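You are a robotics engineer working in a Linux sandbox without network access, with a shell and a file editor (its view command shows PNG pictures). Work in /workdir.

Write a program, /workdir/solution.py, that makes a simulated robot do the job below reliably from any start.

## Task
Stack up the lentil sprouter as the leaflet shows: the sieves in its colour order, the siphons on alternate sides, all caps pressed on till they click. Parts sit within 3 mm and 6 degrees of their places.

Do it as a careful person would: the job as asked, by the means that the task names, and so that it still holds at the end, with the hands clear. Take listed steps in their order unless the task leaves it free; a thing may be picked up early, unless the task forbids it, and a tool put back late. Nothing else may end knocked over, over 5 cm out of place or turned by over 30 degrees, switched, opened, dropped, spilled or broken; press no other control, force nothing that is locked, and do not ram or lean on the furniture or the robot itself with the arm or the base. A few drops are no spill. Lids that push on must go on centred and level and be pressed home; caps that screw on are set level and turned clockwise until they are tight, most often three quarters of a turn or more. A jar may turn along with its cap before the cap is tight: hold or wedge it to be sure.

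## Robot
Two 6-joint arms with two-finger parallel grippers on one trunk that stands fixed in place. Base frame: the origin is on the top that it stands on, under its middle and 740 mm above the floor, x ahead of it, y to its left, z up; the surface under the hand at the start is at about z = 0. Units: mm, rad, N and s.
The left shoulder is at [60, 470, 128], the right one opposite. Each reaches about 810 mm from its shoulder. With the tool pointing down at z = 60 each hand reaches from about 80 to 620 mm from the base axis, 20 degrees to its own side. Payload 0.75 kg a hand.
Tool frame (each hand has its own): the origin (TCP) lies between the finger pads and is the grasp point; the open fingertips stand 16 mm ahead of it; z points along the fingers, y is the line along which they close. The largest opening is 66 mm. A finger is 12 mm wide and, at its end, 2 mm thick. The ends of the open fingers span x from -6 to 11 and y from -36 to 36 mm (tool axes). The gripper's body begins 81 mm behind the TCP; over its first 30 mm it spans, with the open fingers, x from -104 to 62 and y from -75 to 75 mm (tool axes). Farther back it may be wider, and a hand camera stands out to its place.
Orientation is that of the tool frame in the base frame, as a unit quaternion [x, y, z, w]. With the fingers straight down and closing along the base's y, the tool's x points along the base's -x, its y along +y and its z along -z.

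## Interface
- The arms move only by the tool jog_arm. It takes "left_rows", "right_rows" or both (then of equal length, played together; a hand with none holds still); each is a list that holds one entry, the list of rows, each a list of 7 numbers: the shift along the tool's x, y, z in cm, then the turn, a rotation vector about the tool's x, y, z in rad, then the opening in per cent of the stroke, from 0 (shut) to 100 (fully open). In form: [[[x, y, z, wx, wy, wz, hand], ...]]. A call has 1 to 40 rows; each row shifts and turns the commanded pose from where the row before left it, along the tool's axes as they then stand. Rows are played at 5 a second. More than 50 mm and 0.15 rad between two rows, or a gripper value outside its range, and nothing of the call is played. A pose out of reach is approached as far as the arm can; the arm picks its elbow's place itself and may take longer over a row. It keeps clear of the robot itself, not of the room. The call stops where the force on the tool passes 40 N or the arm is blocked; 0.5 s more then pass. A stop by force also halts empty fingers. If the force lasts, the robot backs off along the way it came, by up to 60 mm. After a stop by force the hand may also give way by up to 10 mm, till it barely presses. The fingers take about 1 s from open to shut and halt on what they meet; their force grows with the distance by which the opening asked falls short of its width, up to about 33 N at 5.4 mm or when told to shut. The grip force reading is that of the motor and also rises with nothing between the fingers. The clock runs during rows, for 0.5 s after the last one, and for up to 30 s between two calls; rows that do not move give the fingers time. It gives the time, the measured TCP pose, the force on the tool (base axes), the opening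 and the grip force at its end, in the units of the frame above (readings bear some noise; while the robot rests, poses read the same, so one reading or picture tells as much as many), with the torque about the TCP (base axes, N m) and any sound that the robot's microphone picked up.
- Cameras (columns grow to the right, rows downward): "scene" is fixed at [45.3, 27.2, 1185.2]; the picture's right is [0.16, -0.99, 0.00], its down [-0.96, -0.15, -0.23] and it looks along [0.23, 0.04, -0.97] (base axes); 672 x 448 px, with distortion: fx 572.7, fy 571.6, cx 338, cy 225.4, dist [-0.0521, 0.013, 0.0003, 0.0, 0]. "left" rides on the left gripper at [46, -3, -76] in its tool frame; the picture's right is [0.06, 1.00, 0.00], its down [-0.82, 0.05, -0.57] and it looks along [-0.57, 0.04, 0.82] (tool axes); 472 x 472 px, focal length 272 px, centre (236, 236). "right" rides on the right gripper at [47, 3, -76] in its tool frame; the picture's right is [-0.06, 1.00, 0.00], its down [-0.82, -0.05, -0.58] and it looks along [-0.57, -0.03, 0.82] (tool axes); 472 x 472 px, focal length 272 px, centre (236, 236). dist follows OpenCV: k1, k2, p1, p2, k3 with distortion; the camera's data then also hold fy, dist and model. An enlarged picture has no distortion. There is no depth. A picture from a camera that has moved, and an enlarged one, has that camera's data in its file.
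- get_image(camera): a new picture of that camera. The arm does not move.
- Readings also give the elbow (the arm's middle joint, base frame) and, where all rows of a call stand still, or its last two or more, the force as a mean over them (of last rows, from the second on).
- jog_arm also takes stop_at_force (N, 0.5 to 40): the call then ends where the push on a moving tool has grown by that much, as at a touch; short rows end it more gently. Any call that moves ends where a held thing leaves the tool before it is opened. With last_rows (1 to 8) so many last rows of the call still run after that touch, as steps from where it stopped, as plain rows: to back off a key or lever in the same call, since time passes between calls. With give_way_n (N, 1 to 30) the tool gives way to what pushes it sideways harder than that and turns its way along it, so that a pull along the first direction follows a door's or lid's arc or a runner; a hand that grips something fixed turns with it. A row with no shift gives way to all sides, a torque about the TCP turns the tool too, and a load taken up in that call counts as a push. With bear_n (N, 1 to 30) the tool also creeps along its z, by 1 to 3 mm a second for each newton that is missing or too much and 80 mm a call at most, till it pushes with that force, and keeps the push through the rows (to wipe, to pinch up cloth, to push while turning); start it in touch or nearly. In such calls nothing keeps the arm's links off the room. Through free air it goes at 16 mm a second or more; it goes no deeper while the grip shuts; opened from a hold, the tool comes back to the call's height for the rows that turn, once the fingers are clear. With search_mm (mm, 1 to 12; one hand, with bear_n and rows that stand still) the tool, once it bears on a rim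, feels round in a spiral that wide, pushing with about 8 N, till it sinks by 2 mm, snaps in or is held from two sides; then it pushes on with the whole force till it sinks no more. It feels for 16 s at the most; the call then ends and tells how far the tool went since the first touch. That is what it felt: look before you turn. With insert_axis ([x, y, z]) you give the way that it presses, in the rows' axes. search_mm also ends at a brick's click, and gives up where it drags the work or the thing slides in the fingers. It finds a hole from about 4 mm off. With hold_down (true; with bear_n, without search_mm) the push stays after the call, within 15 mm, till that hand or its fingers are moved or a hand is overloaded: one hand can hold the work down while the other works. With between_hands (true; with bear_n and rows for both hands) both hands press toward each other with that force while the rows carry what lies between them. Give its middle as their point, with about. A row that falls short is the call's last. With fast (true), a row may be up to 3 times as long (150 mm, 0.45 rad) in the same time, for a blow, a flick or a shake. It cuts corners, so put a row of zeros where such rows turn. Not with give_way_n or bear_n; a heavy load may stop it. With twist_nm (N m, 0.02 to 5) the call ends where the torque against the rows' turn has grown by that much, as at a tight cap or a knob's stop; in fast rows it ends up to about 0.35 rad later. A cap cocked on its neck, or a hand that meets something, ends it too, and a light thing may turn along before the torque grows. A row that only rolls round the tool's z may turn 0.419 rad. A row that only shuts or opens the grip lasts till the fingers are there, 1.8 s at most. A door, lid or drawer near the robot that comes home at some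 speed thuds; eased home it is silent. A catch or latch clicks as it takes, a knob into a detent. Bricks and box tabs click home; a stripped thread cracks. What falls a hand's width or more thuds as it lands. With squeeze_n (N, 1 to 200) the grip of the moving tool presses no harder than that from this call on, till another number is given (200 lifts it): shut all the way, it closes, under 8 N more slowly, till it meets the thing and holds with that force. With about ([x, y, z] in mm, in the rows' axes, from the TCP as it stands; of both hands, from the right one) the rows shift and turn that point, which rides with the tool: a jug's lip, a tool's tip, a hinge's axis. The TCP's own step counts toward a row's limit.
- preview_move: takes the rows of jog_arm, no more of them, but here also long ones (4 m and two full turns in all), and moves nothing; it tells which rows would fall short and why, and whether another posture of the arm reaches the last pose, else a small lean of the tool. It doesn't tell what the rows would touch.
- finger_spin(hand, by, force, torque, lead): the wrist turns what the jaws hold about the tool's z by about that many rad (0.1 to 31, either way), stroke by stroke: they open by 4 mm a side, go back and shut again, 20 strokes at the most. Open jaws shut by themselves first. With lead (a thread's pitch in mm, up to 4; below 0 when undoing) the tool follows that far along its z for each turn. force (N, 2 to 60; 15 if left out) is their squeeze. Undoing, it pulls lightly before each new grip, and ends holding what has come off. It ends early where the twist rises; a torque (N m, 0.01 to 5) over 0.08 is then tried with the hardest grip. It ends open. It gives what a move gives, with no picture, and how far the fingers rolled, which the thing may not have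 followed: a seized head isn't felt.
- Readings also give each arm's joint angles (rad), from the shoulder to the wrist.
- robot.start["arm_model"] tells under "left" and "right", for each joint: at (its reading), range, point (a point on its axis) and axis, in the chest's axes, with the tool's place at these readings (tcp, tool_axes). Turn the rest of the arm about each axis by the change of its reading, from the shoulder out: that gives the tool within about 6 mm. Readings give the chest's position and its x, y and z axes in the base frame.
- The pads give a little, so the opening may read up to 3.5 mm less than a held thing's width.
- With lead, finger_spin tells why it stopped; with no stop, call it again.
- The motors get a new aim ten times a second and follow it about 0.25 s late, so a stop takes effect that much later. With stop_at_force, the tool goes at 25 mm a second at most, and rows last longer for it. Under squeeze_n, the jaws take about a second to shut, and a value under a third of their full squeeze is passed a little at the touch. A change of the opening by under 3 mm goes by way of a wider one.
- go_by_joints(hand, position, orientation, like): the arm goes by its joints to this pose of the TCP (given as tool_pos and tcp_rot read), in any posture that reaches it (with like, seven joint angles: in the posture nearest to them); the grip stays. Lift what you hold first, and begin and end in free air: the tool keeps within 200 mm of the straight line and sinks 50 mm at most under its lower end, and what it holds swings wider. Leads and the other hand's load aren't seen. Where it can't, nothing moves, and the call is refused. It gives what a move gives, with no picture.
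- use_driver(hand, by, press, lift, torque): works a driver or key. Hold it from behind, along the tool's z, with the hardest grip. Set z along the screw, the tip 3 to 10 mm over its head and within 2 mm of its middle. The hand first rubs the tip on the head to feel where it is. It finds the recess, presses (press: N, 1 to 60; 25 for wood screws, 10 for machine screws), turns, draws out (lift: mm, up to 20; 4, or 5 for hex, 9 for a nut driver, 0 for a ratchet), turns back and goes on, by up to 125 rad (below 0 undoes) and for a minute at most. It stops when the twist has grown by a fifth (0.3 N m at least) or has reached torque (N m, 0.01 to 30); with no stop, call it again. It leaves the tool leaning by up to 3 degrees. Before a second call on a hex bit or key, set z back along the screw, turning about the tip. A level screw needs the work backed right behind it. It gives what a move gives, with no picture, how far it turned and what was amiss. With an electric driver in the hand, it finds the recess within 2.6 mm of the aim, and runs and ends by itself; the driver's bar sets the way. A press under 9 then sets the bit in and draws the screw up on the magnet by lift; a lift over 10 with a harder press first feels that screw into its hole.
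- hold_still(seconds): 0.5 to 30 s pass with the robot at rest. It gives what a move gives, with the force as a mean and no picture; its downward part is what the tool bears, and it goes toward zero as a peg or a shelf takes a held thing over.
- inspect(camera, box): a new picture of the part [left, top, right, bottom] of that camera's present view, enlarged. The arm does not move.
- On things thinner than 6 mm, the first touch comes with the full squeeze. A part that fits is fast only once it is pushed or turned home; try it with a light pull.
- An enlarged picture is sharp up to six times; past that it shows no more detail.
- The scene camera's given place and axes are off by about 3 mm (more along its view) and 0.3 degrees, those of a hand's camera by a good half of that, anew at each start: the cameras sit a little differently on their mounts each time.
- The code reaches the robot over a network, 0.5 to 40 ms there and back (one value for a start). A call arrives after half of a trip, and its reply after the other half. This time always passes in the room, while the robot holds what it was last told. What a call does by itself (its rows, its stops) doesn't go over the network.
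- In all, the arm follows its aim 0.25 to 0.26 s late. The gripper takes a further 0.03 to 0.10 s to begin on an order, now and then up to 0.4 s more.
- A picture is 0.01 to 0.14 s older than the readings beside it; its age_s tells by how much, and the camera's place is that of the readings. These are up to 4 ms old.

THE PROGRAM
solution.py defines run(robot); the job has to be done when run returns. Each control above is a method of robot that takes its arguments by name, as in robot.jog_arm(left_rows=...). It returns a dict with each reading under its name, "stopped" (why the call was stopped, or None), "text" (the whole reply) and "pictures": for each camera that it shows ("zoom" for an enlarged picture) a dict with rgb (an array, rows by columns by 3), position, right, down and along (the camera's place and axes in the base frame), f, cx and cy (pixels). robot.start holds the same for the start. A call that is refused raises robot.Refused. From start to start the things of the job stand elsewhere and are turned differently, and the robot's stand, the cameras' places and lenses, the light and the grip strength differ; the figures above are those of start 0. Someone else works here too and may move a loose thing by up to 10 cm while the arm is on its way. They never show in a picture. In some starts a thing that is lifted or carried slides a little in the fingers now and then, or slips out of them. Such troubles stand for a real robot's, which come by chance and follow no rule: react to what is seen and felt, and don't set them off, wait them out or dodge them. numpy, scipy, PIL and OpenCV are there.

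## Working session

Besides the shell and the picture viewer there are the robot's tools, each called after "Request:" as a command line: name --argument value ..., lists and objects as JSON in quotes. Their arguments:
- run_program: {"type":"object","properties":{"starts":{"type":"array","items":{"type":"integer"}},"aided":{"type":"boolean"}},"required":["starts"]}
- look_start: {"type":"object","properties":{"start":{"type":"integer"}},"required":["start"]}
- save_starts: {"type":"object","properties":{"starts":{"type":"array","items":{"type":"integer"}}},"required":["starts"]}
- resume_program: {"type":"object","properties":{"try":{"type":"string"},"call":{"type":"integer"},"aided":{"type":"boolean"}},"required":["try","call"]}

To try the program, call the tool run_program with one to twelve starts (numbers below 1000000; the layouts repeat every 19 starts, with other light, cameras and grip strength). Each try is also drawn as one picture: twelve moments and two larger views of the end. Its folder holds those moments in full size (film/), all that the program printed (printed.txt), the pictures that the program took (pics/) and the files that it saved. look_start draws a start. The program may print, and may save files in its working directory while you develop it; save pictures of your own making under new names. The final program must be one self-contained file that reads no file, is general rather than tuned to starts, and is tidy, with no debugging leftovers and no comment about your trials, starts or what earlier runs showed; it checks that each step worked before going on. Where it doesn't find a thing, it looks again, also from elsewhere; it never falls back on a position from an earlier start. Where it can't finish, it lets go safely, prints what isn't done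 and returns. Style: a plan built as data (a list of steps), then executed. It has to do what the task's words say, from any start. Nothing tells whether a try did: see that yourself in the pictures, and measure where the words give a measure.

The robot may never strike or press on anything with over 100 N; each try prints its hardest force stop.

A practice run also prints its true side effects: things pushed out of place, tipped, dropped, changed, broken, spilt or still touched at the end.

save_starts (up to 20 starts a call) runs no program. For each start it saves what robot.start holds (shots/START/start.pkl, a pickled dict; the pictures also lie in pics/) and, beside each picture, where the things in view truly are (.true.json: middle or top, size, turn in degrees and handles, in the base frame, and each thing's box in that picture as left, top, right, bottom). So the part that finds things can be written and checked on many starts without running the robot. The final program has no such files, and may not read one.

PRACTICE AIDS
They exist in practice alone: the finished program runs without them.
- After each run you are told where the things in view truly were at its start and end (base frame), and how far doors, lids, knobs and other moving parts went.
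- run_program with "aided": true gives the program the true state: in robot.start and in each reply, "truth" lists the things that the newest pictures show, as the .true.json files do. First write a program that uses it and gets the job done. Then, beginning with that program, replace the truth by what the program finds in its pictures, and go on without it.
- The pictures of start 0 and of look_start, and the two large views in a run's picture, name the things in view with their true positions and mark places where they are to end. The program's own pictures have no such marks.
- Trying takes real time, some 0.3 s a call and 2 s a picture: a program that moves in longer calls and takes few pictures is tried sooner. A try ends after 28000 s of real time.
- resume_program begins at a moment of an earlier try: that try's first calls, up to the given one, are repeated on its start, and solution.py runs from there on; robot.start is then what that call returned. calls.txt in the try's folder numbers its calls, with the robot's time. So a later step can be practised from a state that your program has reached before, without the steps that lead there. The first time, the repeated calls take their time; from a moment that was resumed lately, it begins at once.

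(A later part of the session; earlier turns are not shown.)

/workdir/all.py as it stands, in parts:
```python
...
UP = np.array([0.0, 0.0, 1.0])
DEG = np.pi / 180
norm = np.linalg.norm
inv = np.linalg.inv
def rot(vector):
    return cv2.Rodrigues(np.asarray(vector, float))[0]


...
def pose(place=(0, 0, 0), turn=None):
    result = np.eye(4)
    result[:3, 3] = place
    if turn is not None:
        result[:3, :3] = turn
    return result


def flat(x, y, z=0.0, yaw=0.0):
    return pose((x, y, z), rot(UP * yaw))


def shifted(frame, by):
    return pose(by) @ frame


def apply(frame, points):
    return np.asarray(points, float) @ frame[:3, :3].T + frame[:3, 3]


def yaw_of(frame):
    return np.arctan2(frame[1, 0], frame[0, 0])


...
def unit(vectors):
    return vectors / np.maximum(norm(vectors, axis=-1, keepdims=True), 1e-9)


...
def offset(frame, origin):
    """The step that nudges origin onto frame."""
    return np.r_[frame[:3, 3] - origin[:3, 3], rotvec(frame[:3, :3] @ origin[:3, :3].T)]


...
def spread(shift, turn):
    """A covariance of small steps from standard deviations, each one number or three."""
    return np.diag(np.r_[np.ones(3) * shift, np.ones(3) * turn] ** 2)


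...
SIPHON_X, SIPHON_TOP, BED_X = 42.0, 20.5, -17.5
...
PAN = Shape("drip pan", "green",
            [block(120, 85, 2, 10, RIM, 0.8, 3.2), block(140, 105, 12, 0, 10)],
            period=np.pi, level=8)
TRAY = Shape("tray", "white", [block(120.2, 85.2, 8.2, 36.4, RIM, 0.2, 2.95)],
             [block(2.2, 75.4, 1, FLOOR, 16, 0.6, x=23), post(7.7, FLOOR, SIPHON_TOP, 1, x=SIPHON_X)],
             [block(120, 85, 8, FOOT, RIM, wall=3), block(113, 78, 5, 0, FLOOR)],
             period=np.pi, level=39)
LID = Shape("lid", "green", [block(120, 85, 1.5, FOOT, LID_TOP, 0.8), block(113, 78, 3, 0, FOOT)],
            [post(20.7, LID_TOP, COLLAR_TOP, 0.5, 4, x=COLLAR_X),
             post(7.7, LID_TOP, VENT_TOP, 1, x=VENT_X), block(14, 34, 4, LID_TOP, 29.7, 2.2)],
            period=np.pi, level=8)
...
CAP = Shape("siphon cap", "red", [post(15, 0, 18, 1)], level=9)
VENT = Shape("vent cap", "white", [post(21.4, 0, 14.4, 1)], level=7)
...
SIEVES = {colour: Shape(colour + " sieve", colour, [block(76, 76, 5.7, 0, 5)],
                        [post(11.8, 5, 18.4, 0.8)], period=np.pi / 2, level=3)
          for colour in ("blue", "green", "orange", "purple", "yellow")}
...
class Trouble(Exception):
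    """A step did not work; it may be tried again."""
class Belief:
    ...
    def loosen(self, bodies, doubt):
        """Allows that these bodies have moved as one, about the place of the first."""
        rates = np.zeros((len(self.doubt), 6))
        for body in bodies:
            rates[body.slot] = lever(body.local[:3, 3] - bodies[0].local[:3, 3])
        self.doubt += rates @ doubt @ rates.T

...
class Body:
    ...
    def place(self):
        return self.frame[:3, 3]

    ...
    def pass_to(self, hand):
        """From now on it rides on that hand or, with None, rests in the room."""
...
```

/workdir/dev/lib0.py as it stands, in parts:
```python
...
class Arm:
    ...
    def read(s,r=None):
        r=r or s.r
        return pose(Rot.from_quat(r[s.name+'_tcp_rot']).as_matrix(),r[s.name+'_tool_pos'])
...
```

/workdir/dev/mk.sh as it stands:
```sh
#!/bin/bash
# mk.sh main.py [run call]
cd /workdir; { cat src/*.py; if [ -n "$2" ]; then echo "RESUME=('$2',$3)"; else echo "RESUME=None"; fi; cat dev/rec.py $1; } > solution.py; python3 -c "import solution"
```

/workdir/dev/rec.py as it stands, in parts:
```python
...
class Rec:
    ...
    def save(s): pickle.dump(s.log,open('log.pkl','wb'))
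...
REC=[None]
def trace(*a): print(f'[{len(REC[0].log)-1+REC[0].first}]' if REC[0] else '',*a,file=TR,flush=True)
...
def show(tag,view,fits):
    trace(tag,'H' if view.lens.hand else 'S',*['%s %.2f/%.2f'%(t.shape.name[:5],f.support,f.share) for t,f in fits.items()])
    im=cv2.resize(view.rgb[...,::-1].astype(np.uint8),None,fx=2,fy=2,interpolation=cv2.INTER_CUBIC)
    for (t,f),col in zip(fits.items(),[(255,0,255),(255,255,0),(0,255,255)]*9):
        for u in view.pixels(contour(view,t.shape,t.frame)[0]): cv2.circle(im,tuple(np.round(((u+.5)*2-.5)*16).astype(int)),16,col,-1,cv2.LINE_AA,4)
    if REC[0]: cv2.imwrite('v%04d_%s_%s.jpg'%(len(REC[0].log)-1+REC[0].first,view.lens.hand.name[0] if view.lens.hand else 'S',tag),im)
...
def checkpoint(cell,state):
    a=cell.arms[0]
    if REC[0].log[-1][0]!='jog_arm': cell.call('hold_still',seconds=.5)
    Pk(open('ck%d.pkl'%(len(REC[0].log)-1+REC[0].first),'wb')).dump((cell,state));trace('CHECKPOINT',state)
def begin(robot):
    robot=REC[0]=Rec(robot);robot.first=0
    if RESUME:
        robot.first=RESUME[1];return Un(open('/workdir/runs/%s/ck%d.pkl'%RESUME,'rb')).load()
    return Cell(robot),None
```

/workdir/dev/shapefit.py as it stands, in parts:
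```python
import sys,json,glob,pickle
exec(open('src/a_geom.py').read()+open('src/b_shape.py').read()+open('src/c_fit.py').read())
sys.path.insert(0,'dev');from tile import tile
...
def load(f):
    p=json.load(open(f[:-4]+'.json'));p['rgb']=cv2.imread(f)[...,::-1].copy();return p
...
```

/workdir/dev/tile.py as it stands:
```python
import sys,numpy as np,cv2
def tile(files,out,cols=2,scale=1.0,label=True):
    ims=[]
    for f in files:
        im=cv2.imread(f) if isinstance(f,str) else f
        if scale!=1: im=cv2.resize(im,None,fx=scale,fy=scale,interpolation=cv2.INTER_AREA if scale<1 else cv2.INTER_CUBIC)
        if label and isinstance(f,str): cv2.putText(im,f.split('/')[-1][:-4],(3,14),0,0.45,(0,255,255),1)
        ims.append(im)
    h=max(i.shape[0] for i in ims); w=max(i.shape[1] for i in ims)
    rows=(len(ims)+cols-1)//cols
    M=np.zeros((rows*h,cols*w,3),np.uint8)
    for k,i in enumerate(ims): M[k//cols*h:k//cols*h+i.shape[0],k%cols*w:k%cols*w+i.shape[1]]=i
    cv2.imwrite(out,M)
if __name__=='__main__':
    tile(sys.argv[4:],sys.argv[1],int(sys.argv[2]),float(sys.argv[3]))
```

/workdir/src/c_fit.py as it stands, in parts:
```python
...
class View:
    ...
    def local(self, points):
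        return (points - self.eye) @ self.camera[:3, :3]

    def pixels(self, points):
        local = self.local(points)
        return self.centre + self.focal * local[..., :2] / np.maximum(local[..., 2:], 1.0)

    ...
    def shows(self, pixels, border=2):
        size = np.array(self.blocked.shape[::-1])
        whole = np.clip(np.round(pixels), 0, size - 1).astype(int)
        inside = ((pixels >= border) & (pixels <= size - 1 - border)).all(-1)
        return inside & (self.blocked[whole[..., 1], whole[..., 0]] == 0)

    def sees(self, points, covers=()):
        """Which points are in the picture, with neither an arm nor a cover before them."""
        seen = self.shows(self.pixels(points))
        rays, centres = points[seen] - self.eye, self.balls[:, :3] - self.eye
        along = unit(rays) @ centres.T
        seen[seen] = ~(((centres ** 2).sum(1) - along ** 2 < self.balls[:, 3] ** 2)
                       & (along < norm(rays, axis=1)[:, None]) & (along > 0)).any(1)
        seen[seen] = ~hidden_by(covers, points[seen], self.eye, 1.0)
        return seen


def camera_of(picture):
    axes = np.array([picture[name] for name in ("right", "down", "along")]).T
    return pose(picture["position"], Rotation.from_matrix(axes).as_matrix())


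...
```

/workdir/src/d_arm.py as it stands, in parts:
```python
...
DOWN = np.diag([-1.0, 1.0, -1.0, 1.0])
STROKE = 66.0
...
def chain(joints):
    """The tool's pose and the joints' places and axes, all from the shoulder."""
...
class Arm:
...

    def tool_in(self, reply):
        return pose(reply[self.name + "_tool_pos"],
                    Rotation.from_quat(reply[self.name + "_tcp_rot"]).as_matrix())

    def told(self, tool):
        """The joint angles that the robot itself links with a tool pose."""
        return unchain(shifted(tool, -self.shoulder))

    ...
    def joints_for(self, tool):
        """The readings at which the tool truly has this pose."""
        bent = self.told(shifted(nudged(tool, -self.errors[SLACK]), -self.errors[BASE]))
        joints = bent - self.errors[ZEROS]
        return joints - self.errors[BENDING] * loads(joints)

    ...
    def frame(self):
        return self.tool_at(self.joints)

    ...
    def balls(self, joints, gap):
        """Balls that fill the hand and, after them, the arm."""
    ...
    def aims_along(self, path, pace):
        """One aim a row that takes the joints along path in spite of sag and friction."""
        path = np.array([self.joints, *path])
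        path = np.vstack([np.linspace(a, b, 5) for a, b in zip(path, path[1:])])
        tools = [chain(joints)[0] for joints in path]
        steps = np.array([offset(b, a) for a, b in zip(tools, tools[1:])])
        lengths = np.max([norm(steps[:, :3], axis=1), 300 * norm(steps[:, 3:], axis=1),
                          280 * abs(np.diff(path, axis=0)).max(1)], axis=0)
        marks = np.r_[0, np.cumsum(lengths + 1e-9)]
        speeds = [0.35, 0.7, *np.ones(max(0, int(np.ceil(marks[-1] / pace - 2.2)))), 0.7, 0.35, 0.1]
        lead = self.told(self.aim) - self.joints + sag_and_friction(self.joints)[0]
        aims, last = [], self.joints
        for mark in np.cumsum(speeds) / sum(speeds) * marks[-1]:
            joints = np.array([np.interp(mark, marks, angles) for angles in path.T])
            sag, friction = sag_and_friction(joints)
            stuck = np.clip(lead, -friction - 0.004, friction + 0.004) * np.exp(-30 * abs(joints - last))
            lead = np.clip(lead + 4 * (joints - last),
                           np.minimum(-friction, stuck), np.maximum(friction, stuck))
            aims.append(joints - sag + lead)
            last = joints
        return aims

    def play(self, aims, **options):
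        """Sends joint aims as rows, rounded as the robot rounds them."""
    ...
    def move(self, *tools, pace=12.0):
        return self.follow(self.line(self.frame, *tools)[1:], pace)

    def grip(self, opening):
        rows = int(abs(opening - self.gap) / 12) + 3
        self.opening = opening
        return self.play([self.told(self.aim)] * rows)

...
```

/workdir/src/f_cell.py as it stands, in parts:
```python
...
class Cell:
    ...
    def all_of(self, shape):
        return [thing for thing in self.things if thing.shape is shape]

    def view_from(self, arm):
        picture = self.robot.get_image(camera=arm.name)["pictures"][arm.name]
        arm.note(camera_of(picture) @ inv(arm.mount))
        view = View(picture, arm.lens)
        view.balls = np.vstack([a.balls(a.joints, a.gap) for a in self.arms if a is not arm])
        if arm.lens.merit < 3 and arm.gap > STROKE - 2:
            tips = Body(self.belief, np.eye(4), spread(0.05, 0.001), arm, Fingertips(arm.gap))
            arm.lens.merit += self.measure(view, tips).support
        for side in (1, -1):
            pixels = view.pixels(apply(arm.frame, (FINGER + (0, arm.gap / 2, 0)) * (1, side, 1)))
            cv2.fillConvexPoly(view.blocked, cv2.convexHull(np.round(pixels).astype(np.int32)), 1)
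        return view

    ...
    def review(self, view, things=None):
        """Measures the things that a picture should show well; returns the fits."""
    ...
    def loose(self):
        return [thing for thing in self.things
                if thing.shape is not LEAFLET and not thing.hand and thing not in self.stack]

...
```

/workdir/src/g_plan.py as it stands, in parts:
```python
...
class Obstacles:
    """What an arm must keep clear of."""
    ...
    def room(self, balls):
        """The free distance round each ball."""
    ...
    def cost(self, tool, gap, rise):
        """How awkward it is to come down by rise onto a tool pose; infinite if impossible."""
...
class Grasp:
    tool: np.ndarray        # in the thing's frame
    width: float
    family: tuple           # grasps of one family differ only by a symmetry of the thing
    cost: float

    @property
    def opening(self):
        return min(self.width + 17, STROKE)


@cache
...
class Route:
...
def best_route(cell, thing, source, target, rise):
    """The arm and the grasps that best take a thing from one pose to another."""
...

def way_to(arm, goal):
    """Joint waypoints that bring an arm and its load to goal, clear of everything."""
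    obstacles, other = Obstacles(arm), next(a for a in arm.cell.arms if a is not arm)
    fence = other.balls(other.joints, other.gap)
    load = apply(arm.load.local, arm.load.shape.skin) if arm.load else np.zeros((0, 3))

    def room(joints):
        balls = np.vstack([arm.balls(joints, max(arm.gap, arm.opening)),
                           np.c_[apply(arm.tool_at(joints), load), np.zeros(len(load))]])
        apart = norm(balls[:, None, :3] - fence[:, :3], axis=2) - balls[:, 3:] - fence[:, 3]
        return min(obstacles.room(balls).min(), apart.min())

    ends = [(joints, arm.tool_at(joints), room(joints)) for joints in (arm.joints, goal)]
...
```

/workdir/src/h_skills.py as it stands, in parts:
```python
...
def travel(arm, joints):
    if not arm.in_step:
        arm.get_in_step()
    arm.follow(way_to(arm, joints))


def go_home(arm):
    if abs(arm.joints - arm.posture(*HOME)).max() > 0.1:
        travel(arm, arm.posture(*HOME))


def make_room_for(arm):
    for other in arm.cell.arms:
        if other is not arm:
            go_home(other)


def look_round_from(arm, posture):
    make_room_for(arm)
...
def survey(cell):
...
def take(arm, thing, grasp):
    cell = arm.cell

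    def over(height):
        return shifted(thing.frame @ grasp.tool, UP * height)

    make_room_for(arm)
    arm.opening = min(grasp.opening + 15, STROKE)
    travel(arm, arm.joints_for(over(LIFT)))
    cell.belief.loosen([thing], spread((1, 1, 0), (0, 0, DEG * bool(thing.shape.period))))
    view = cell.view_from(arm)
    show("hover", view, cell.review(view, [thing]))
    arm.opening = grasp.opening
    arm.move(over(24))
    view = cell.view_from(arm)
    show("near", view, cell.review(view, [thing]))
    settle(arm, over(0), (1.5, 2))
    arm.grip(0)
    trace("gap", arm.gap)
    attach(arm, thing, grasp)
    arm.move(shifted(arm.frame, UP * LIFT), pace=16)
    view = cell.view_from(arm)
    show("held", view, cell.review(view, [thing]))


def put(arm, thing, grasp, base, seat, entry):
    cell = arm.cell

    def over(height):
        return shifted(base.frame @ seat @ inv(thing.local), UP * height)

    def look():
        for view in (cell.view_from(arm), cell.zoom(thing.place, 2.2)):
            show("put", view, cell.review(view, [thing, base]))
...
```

```bash
cd /workdir && grep -v -E "^(left|right|chest)" runs/015_start11/trace.txt | tr -s ' ' | tr '\n' '|'; ls runs/015_start11/v*.jpg | sed 's/.*\/v//' | tr '\n' ' '; python3 dev/tile.py view/a.png 4 0.42 $(ls runs/015_start11/v*_[lr]_put.jpg | head -12)
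```

```text
[31] CHECKPOINT 0|[31] tray 1.0352718540144012 right (12, np.float64(0.13962634015954636))|[33] hover H tray 1.00/0.65|[35] near H tray 0.85/0.52|[36] settle [0.54 0.37 1.1 ]|[37] gap 2.1|[39] held H tray 0.66/0.30|[42] put H tray 0.65/0.32 drip 0.88/0.27|[42] put S tray 0.98/0.17 drip 0.61/0.21|[42] off [ 3.41 1.09 24.83 0.1 0.33 0.33]|[45] put H tray 0.62/0.31 drip 0.90/0.17|[45] put S tray 0.98/0.17 drip 0.61/0.20|[45] off [ 0.03 -0.48 9.19 -0.38 -0.03 0.2 ]|[46] settle [0.24 0.72 0.47]|[47] settle [-0.04 0.71 1.41]|[48] settle [0.66 0.45 0.86]|[49] settle [ 0.7 0.38 -0.83]|[52] put H tray 0.55/0.32 drip 1.00/0.16|[52] put S tray 0.94/0.15 drip 0.60/0.20|[52] off [ 1.29 -0.14 -3.53 -1.01 -0.79 -0.25]|[56] put H tray 0.82/0.53 drip 0.96/0.23|[56] put S tray 1.00/0.14 drip 0.54/0.19|[56] off [ 0.12 -0.62 -2.02 0.6 0.47 -0.39]|[57] CHECKPOINT 1|[57] green sieve 1.1791586481082255 left (1, np.float64(0.13962634015954636))|[60] hover H green 1.00/1.00|[63] near H green 0.99/0.80|[64] settle [ 0.66 0.5 -0.11]|[65] gap 10.5|[67] held H green 0.96/0.52|[70] put H tray 0.86/0.13 green 0.79/0.52|[70] put S tray 0.84/0.76 green 0.70/0.78|[70] off [-1.07 5.69 53.06 -0.11 0.74 -0.14]|[73] put H tray 0.62/0.20 green 0.74/0.52|[73] put S tray 0.85/0.72 green 0.72/0.83|[73] off [-1.39 3.03 36.53 0.67 0.53 -0.08]|[74] settle [ 1.44 -1.21 4.13]|[75] settle [ 0.52 -1.08 4.74]|[76] settle [-0.03 -0.07 1.61]|[79] put H tray 0.63/0.33 green 0.98/0.27|[79] put S tray 0.72/0.82 green 0.67/0.59|[79] off [ 0.25 -1.83 -0.68 -0.07 0.13 0.23]|[83] put H tray 0.87/0.54 green 0.95/0.57|[83] put S tray 0.71/0.96 green 0.99/0.59|[83] off [-0.74 -2.29 -1.98 -0.3 0.44 0.12]|[84] CHECKPOINT 2|[84] siphon cap 2.1536217736103227 left (0, np.float64(-0.2792526803190927))|[86] hover H sipho 1.00/1.00|[88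] near H sipho 0.98/1.00|[89] settle [-0.31 0.22 0.05]|[90] gap 13.7|[92] held H sipho 0.98/0.41|[96] put H tray 0.82/0.28 sipho 1.00/0.41|[96] put S tray 0.61/0.77 sipho 0.88/0.81|[96] off [ 0.1 0.59 28.51 1.07 0.19 0.23]|[99] put H tray 0.79/0.29 sipho 1.00/0.44|[99] put S tray 0.62/0.70 sipho 0.92/0.65|[99] off [ 0.85 0.18 19.92 0.21 -0.1 -0.06]|[100] settle [ 1.01 0.83 -2.21]|[101] settle [-0.96 -0.43 -0.22]|[102] settle [-1.63 -0.86 -3.12]|[103] settle [ 0.1 -0.61 -0.32]|[106] put H tray 0.80/0.29 sipho 1.00/0.44|[106] put S tray 0.64/0.66 sipho 0.78/0.52|[106] off [ 0.42 0.08 9.52 -0.01 0.09 -0.25]|[107] press time: 192.6|the left tool went since the first touch: [0.2, -0.5, -0.9]|heard: snap|stopped in row 5 (left hand): it sank and bears again, or is held from two sides; the commanded pose is now the measured one|[109] put H tray 0.76/0.40 sipho 1.00/0.50|[109] put S tray 0.57/0.60 sipho 0.90/0.63|[109] off [ 0.68 -0.02 -2.69 1.74 -0.14 -0.45]|[113] put H tray 0.94/0.35 sipho 1.00/1.00|[113] put S tray 0.66/0.81 sipho 0.98/0.74|[113] off [ 0.97 0.58 -3.98 2.27 0.29 -0.33]|[114] CHECKPOINT 3|[114] tray 1.9619211934208034 right (12, np.float64(-0.4188790204786391))|[118] hover H tray 0.97/0.79|[120] near H tray 0.90/0.74|[121] settle [ 0.48 -0.39 1.46]|[122] gap 1.9|[124] held H tray 0.98/0.34|0033_r_hover.jpg 0035_r_near.jpg 0039_r_held.jpg 0042_S_put.jpg 0042_r_put.jpg 0045_S_put.jpg 0045_r_put.jpg 0052_S_put.jpg 0052_r_put.jpg 0056_S_put.jpg 0056_r_put.jpg 0060_l_hover.jpg 0063_l_near.jpg 0067_l_held.jpg 0070_S_put.jpg 0070_l_put.jpg 0073_S_put.jpg 0073_l_put.jpg 0079_S_put.jpg 0079_l_put.jpg 0083_S_put.jpg 0083_l_put.jpg 0086_l_hover.jpg 0088_l_near.jpg 0092_l_held.jpg 0096_S_put.jpg 0096_l_put.jpg 0099_S_put.jpg 0099_l_put.jpg 0106_S_put.jpg 0106_l_put.jpg 0109_S_put.jpg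 0109_l_put.jpg 0113_S_put.jpg 0113_l_put.jpg 0118_r_hover.jpg 0120_r_near.jpg 0124_r_held.jpg 
```

View /workdir/view/a.png

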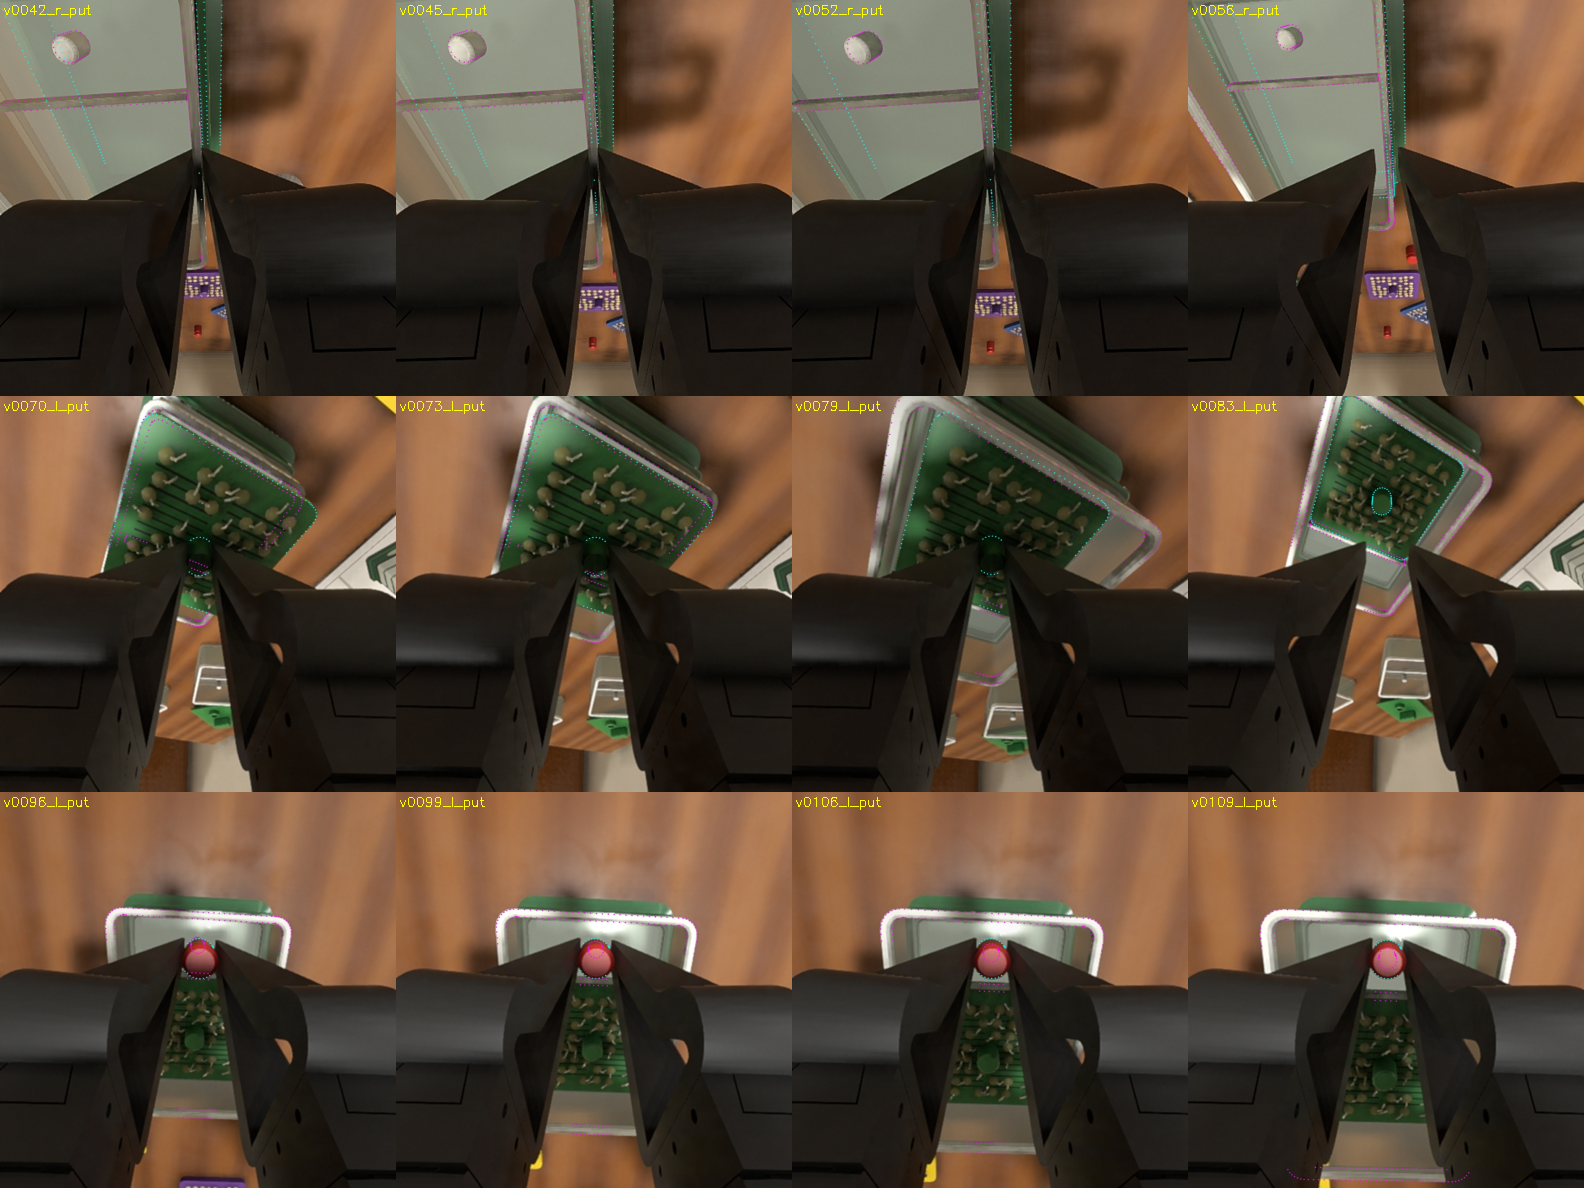

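```bash
cd /workdir && python3 - <<'E'
import pickle
for s in (0,5,11,16,32):
    L=pickle.load(open(f'runs/015_start{s}/log.pkl','rb'))
    print(s,[len(r.get('truth') or []) for n,k,r in L if r['pictures']][-30:])
    last={}
    for i,(n,k,r) in enumerate(L):
        if r['pictures']:
            for t in r.get('truth') or []:
                c=t['centre']
                if abs(c[0]-390)<30 and abs(c[1]-(70 if s==0 else 0))<70 and c[2]<110: last[t['name']+str(c[2]>70)]=(i,c,t['yaw'],t['tilt'],t['foot_top_z'])
    for k,v in last.items(): print('  ',k,v)
    print([{k:v for k,v in r.items() if not k.startswith(('left_','right_','chest','text','truth','pict'))} for n,kw,r in L if 'bear_n' in kw])
E
```

```text
0 [0, 0, 0, 0, 0, 0, 0, 0, 0, 0, 0, 0, 0, 0, 0, 0, 0, 0, 0, 0, 0, 0, 0, 0, 0, 0, 0, 0, 0, 0]
[{'stopped': 'stopped in row 5 (left hand): it sank and bears again, or is held from two sides; the commanded pose is now the measured one', 'time': 183.2, "left joints allow a turn about the tool's z of": [5.411, -0.524], 'the left tool went since the first touch': [-2.6, 0.7, -12.6], 'heard': 'snap', 'stopped in row 5 (left hand)': 'it sank and bears again, or is held from two sides; the commanded pose is now the measured one'}]
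5 [0, 0, 0, 0, 0, 0, 0, 0, 0, 0, 0, 0, 0, 0, 0, 0, 0, 0, 0, 0, 0, 0, 0, 0, 0, 0, 0, 0, 0, 0]
[{'stopped': 'stopped in row 5 (right hand): it sank and bears again, or is held from two sides; the commanded pose is now the measured one', 'time': 186.4, "right joints allow a turn about the tool's z of": [3.665, -2.269], 'the right tool went since the first touch': [0.0, -0.5, -0.8], 'heard': 'snap', 'stopped in row 5 (right hand)': 'it sank and bears again, or is held from two sides; the commanded pose is now the measured one'}]
11 [0, 0, 0, 0, 0, 0, 0, 0, 0, 0, 0, 0, 0, 0, 0, 0, 0, 0, 0, 0, 0, 0, 0, 0, 0, 0, 0, 0, 0, 0]
[{'stopped': 'stopped in row 5 (left hand): it sank and bears again, or is held from two sides; the commanded pose is now the measured one', 'time': 192.6, "left joints allow a turn about the tool's z of": [5.411, -0.524], 'the left tool went since the first touch': [0.2, -0.5, -0.9], 'heard': 'snap', 'stopped in row 5 (left hand)': 'it sank and bears again, or is held from two sides; the commanded pose is now the measured one'}]
16 [0, 0, 0, 0, 0, 0, 0, 0, 0, 0, 0, 0, 0, 0, 0, 0, 0, 0, 0, 0, 0, 0, 0, 0, 0, 0, 0, 0, 0, 0]
[{'stopped': None, 'time': 235.6, "left joints allow a turn about the tool's z of": [5.411, -0.524], 'the left tool went since the first touch': [0.1, -1.8, -1.4]}]
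32 [0, 0, 0, 0, 0, 0, 0, 0, 0, 0, 0, 0, 0, 0, 0, 0, 0, 0, 0, 0, 0, 0, 0, 0, 0, 0, 0, 0, 0, 0]
[{'stopped': None, 'time': 196.1, "right joints allow a turn about the tool's z of": [3.491, -2.443], 'the right tool went since the first touch': [1.2, -1.0, -4.5]}]
```

```bash
cd /workdir && python3 - <<'E'
s=open('src/d_arm.py').read()
s=s.replace('''            aims.append(joints - sag + lead)
            last = joints
        return aims
''','''            step = offset(chain(joints - sag + lead)[0], chain(aims[-1])[0])
            count = 1 + int(max(norm(step[:3]) / 48, norm(step[3:]) / 0.145))
            aims += list(np.linspace(aims[-1], joints - sag + lead, count + 1)[1:])
            last = joints
        return aims[1:]
''').replace("aims, last = [], self.joints","aims, last = [self.told(self.aim)], self.joints")
open('src/d_arm.py','w').write(s)
s=open('src/g_plan.py').read()
s=s.replace('''def way_to(arm, goal):''','''def between_balls(some, others):
    return (norm(some[:, None, :3] - others[:, :3], axis=2) - some[:, 3:] - others[:, 3]).min()


def lookout(arm, points, distance, busy):
    """Joint angles from which an arm's camera sees these points past the busy balls."""
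    obstacles, middle = Obstacles(arm), points.mean(0)
    toward = np.arctan2(*(middle - arm.shoulder)[1::-1])
    ahead = arm.mount[:3, 3] + distance * unit(np.array([-0.14, 0, 1]))
    options = [(np.inf, None)]
    for bearing, lean in itertools.product(np.arange(-60, 61, 15) * DEG, np.arange(5, 60, 10) * DEG):
        tool = flat(*middle, toward + bearing) @ pose(turn=rot((0, -lean, 0))) @ DOWN @ pose(-ahead)
        joints = arm.joints_for(tool)
        if between_balls(arm.balls(joints, STROKE), busy) > 35:
            lost = behind_balls(busy, points, apply(tool, arm.mount[:3, 3])).mean()
            options.append((obstacles.cost(tool, STROKE, 0) + 8 * lost + 0.3 * abs(bearing)
                            + 3 * (lean - 35 * DEG) ** 2, joints))
    return min(options, key=lambda option: option[0])[1]


def way_to(arm, goal):''').replace('''        apart = norm(balls[:, None, :3] - fence[:, :3], axis=2) - balls[:, 3:] - fence[:, 3]
        return min(obstacles.room(balls).min(), apart.min())''','''        return min(obstacles.room(balls).min(), between_balls(balls, fence))''').replace('''    obstacles, other = Obstacles(arm), next(a for a in arm.cell.arms if a is not arm)
    fence = other.balls(other.joints, other.gap)
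''','''    obstacles, fence = Obstacles(arm), arm.other.balls(arm.other.joints, arm.other.gap)
''')
open('src/g_plan.py','w').write(s)
s=open('src/c_fit.py').read()
s=s.replace('''        seen = self.shows(self.pixels(points))
        rays, centres = points[seen] - self.eye, self.balls[:, :3] - self.eye
        along = unit(rays) @ centres.T
        seen[seen] = ~(((centres ** 2).sum(1) - along ** 2 < self.balls[:, 3] ** 2)
                       & (along < norm(rays, axis=1)[:, None]) & (along > 0)).any(1)
''','''        seen = self.shows(self.pixels(points)) & ~behind_balls(self.balls, points, self.eye)
''').replace('''def camera_of(''','''def behind_balls(balls, points, eye):
    rays, centres = points - eye, balls[:, :3] - eye
    along = unit(rays) @ centres.T
    return (((centres ** 2).sum(1) - along ** 2 < balls[:, 3] ** 2)
            & (along < norm(rays, axis=1)[:, None]) & (along > 0)).any(1)


def camera_of(''')
open('src/c_fit.py','w').write(s)
s=open('src/d_arm.py').read()
s=s.replace('''    def tool_in(self''','''    @property
    def other(self):
        return next(arm for arm in self.cell.arms if arm is not self)

    def tool_in(self''')
open('src/d_arm.py','w').write(s)
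s=open('src/f_cell.py').read()
s=s.replace("np.vstack([a.balls(a.joints, a.gap) for a in self.arms if a is not arm])","arm.other.balls(arm.other.joints, arm.other.gap)")
open('src/f_cell.py','w').write(s)
s=open('src/h_skills.py').read()
s=s.replace('''def make_room_for(arm):
    for other in arm.cell.arms:
        if other is not arm:
            go_home(other)


''','').replace("make_room_for(arm)","go_home(arm.other)")
s=s.replace('''    show("hover", view, cell.review(view, [thing]))
''','''    before = thing.frame
    show("hover", view, cell.review(view, [thing]))
    if thing not in cell.things or norm(offset(thing.frame, before)[3:]) > 0.5:
        raise Trouble(f"the {thing.shape.name} does not lie as expected")
''')
s=s[:s.index("def put(")]+'''def watch(arm, thing, base, seat, rise):
    """Sends the other arm to where its camera shows the thing coming down on its seat."""
    target = base.frame @ seat
    busy = np.vstack([arm.balls(arm.joints_for(shifted(target @ inv(thing.local), UP * up)), arm.gap)
                      for up in (0, rise)] + [arm.balls(arm.joints, arm.gap)])
    points = np.vstack([apply(target, thing.shape.skin), apply(base.frame, base.shape.solids[0].rings[0][::9])])
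    joints = lookout(arm.other, points, 220, busy)
    if joints is not None:
        arm.other.opening = STROKE
        travel(arm.other, joints)


'''
open('src/h_skills.py','w').write(s)
E
cat > dev/s3.py <<'E'
def truth_off(name,z):
    for n,k,r in REC[0].log[::-1][:2]:
        for t in r.get('truth') or []:
            if name in t['name'] and abs(t['centre'][2]-z)<15 and t['centre'][2]>30: return t['centre'],t['yaw'],t['tilt'],t['foot_top_z']
def run(robot):
    cell,k0=begin(robot);rng=np.random.default_rng(0)
    try:
        if k0 is None:
            survey(cell);k0=0;pan=cell.all_of(PAN)[0];cell.stack=[pan]
            if np.sin(yaw_of(pan.frame))>0: pan.local=pan.local@flat(0,0,0,np.pi)
        steps=[(TRAY,flat(0,0,33),7),(SIEVES['green'],flat(BED_X,0,7),33),(CAP,flat(42,0,7),33),(TRAY,flat(0,0,33,np.pi),7),(LID,flat(0,0,33,np.pi),7),(VENT,flat(39,0,11),20)]
        for k,(shape,seat,entry) in list(enumerate(steps))[k0:]:
            checkpoint(cell,k)
            base=[t for t in cell.stack if t.shape in(PAN,TRAY,LID)][-1]
            for _ in range(3):
              try:
                r,t=min(((best_route(cell,t,t.frame,base.frame@seat,entry+22),t) for t in cell.loose() if t.shape is shape),key=lambda x:x[0].cost);trace(shape.name,r.cost,r.arm.name,r.taking.family)
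                take(r.arm,t,r.taking);break
              except Trouble as e: trace(e)
            seat=seat@r.putting.tool@inv(r.taking.tool);arm=r.arm
            over=lambda h,d=0:shifted(base.frame@seat@inv(t.local),UP*h+d)
            def look(tag):
                for view in (cell.view_from(arm.other),cell.view_from(arm)): show(tag,view,cell.review(view,[t,base]))
                trace('off',tag,offset(t.frame,base.frame@seat)/(1,1,1,DEG,DEG,DEG),base.place,truth_off(shape.name[-3:],t.place[2]+shape.skin[:,2].max()/2))
            watch(arm,t,base,seat,entry+22);travel(arm,arm.joints_for(over(entry+22)));look('high')
            for d in ([0,1,1,1.5,1.5,2,2,3,0] if shape in(TRAY,LID) else [0]):
                a=rng.uniform(0,6.28);d=d*np.array([np.cos(a),np.sin(a),0])
                e=entry if shape not in(CAP,VENT) else 14
                arm.move(over(e+12,d));look('mid');arm.move(over(e+3,d),pace=6);look('entry')
                if shape in(CAP,VENT):
                    arm.move(over(8),pace=3)
                    q=arm.play([arm.told(arm.aim)]*5,bear_n=15,search_mm=4,insert_axis=(-arm.frame[2,:3]).tolist());trace('press',q.get('heard'))
                else: arm.move(over(-1,d),pace=3)
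                cell.belief.loosen(cell.stack,spread((1,1,0),(0,0,DEG)));cell.belief.loosen([t],spread(1,1.5*DEG));look('down')
            arm.grip(r.taking.width+7);t.pass_to(None);arm.load=None;cell.stack.append(t)
            arm.move(shifted(arm.frame,UP*(entry+25)));cell.belief.loosen([t],spread((1.5,1.5,3),3*DEG));look('end')
    finally: REC[0].save()
E
dev/mk.sh dev/s3.py
```

```text
(no output)
```

Request:
run_program --starts '[1,5,11,16,32]' --aided true

```text
start 1: the program ran to its end; ended at 446 s after 414 calls; force stops 0; side effects: none; picture: runs/016_start1/film.png
truly, at the start (base frame, mm): drip pan middle [358.0, 35.0, 20.0], turned -90.0 degrees; sprouting tray middle [151.0, -112.0, 20.0], turned -78.0 degrees; green seed sieve middle [420.0, 303.0, 9.0], turned -113.0 degrees; sprouting tray middle [185.0, -270.0, 20.0], turned -139.0 degrees; orange seed sieve middle [289.0, 187.0, 9.0], turned -100.0 degrees; sprouting tray middle [376.0, -138.0, 20.0], turned -87.0 degrees; blue seed sieve middle [474.0, 495.0, 9.0], turned -27.0 degrees; sprouting tray middle [358.0, -310.0, 20.0], turned -93.0 degrees; yellow seed sieve middle [445.0, 163.0, 9.0], turned -109.0 degrees; sprouting tray middle [520.0, -161.0, 20.0], turned -92.0 degrees; purple seed sieve middle [337.0, 334.0, 9.0], turned -108.0 degrees; sprouter lid middle [497.0, -348.0, 15.0], turned -69.0 degrees; watering funnel middle [207.0, 13.0, 21.0], turned -85.0 degrees; siphon cap middle [168.0, 190.0, 9.0], turned 43.0 degrees; siphon cap middle [208.0, 153.0, 9.0], turned -81.0 degrees; siphon cap middle [236.0, 367.0, 9.0], turned -61.0 degrees
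truly, at the end (base frame, mm): drip pan middle [358.0, 35.0, 20.0], turned -90.0 degrees; sprouting tray middle [359.0, 34.0, 86.0], turned 90.0 degrees; green seed sieve middle [359.0, 52.0, 49.0], turned -90.0 degrees; sprouting tray middle [185.0, -270.0, 20.0], turned -139.0 degrees; orange seed sieve middle [289.0, 187.0, 9.0], turned -100.0 degrees; sprouting tray middle [359.0, 34.0, 53.0], turned -90.0 degrees; blue seed sieve middle [474.0, 495.0, 9.0], turned -27.0 degrees; sprouting tray middle [358.0, -310.0, 20.0], turned -93.0 degrees; yellow seed sieve middle [445.0, 163.0, 9.0], turned -109.0 degrees; sprouting tray middle [520.0, -161.0, 20.0], turned -92.0 degrees; purple seed sieve middle [337.0, 334.0, 9.0], turned -108.0 degrees; sprouter lid middle [359.0, 33.0, 114.0], turned -90.0 degrees; watering funnel middle [207.0, 13.0, 21.0], turned -85.0 degrees; siphon cap middle [168.0, 190.0, 9.0], turned 43.0 degrees; siphon cap middle [236.0, 367.0, 9.0], turned -61.0 degrees; siphon cap middle [205.0, 428.0, 9.0], turned -142.0 degrees

start 5: the program ran to its end; ended at 454 s after 410 calls; force stops 0; side effects: none; picture: runs/016_start5/film.png
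truly, at the start (base frame, mm): 
truly, at the end (base frame, mm):

start 11: the program ran to its end; ended at 471 s after 418 calls; force stops 0; side effects: none; picture: runs/016_start11/film.png
truly, at the start (base frame, mm): 
truly, at the end (base frame, mm):

start 16: the program ran to its end; ended at 509 s after 447 calls; force stops 0; side effects: none; picture: runs/016_start16/film.png
truly, at the start (base frame, mm): 
truly, at the end (base frame, mm):

start 32: the program ran to its end; ended at 456 s after 413 calls; force stops 0; side effects: none; picture: runs/016_start32/film.png
truly, at the start (base frame, mm): 
truly, at the end (base frame, mm):
```

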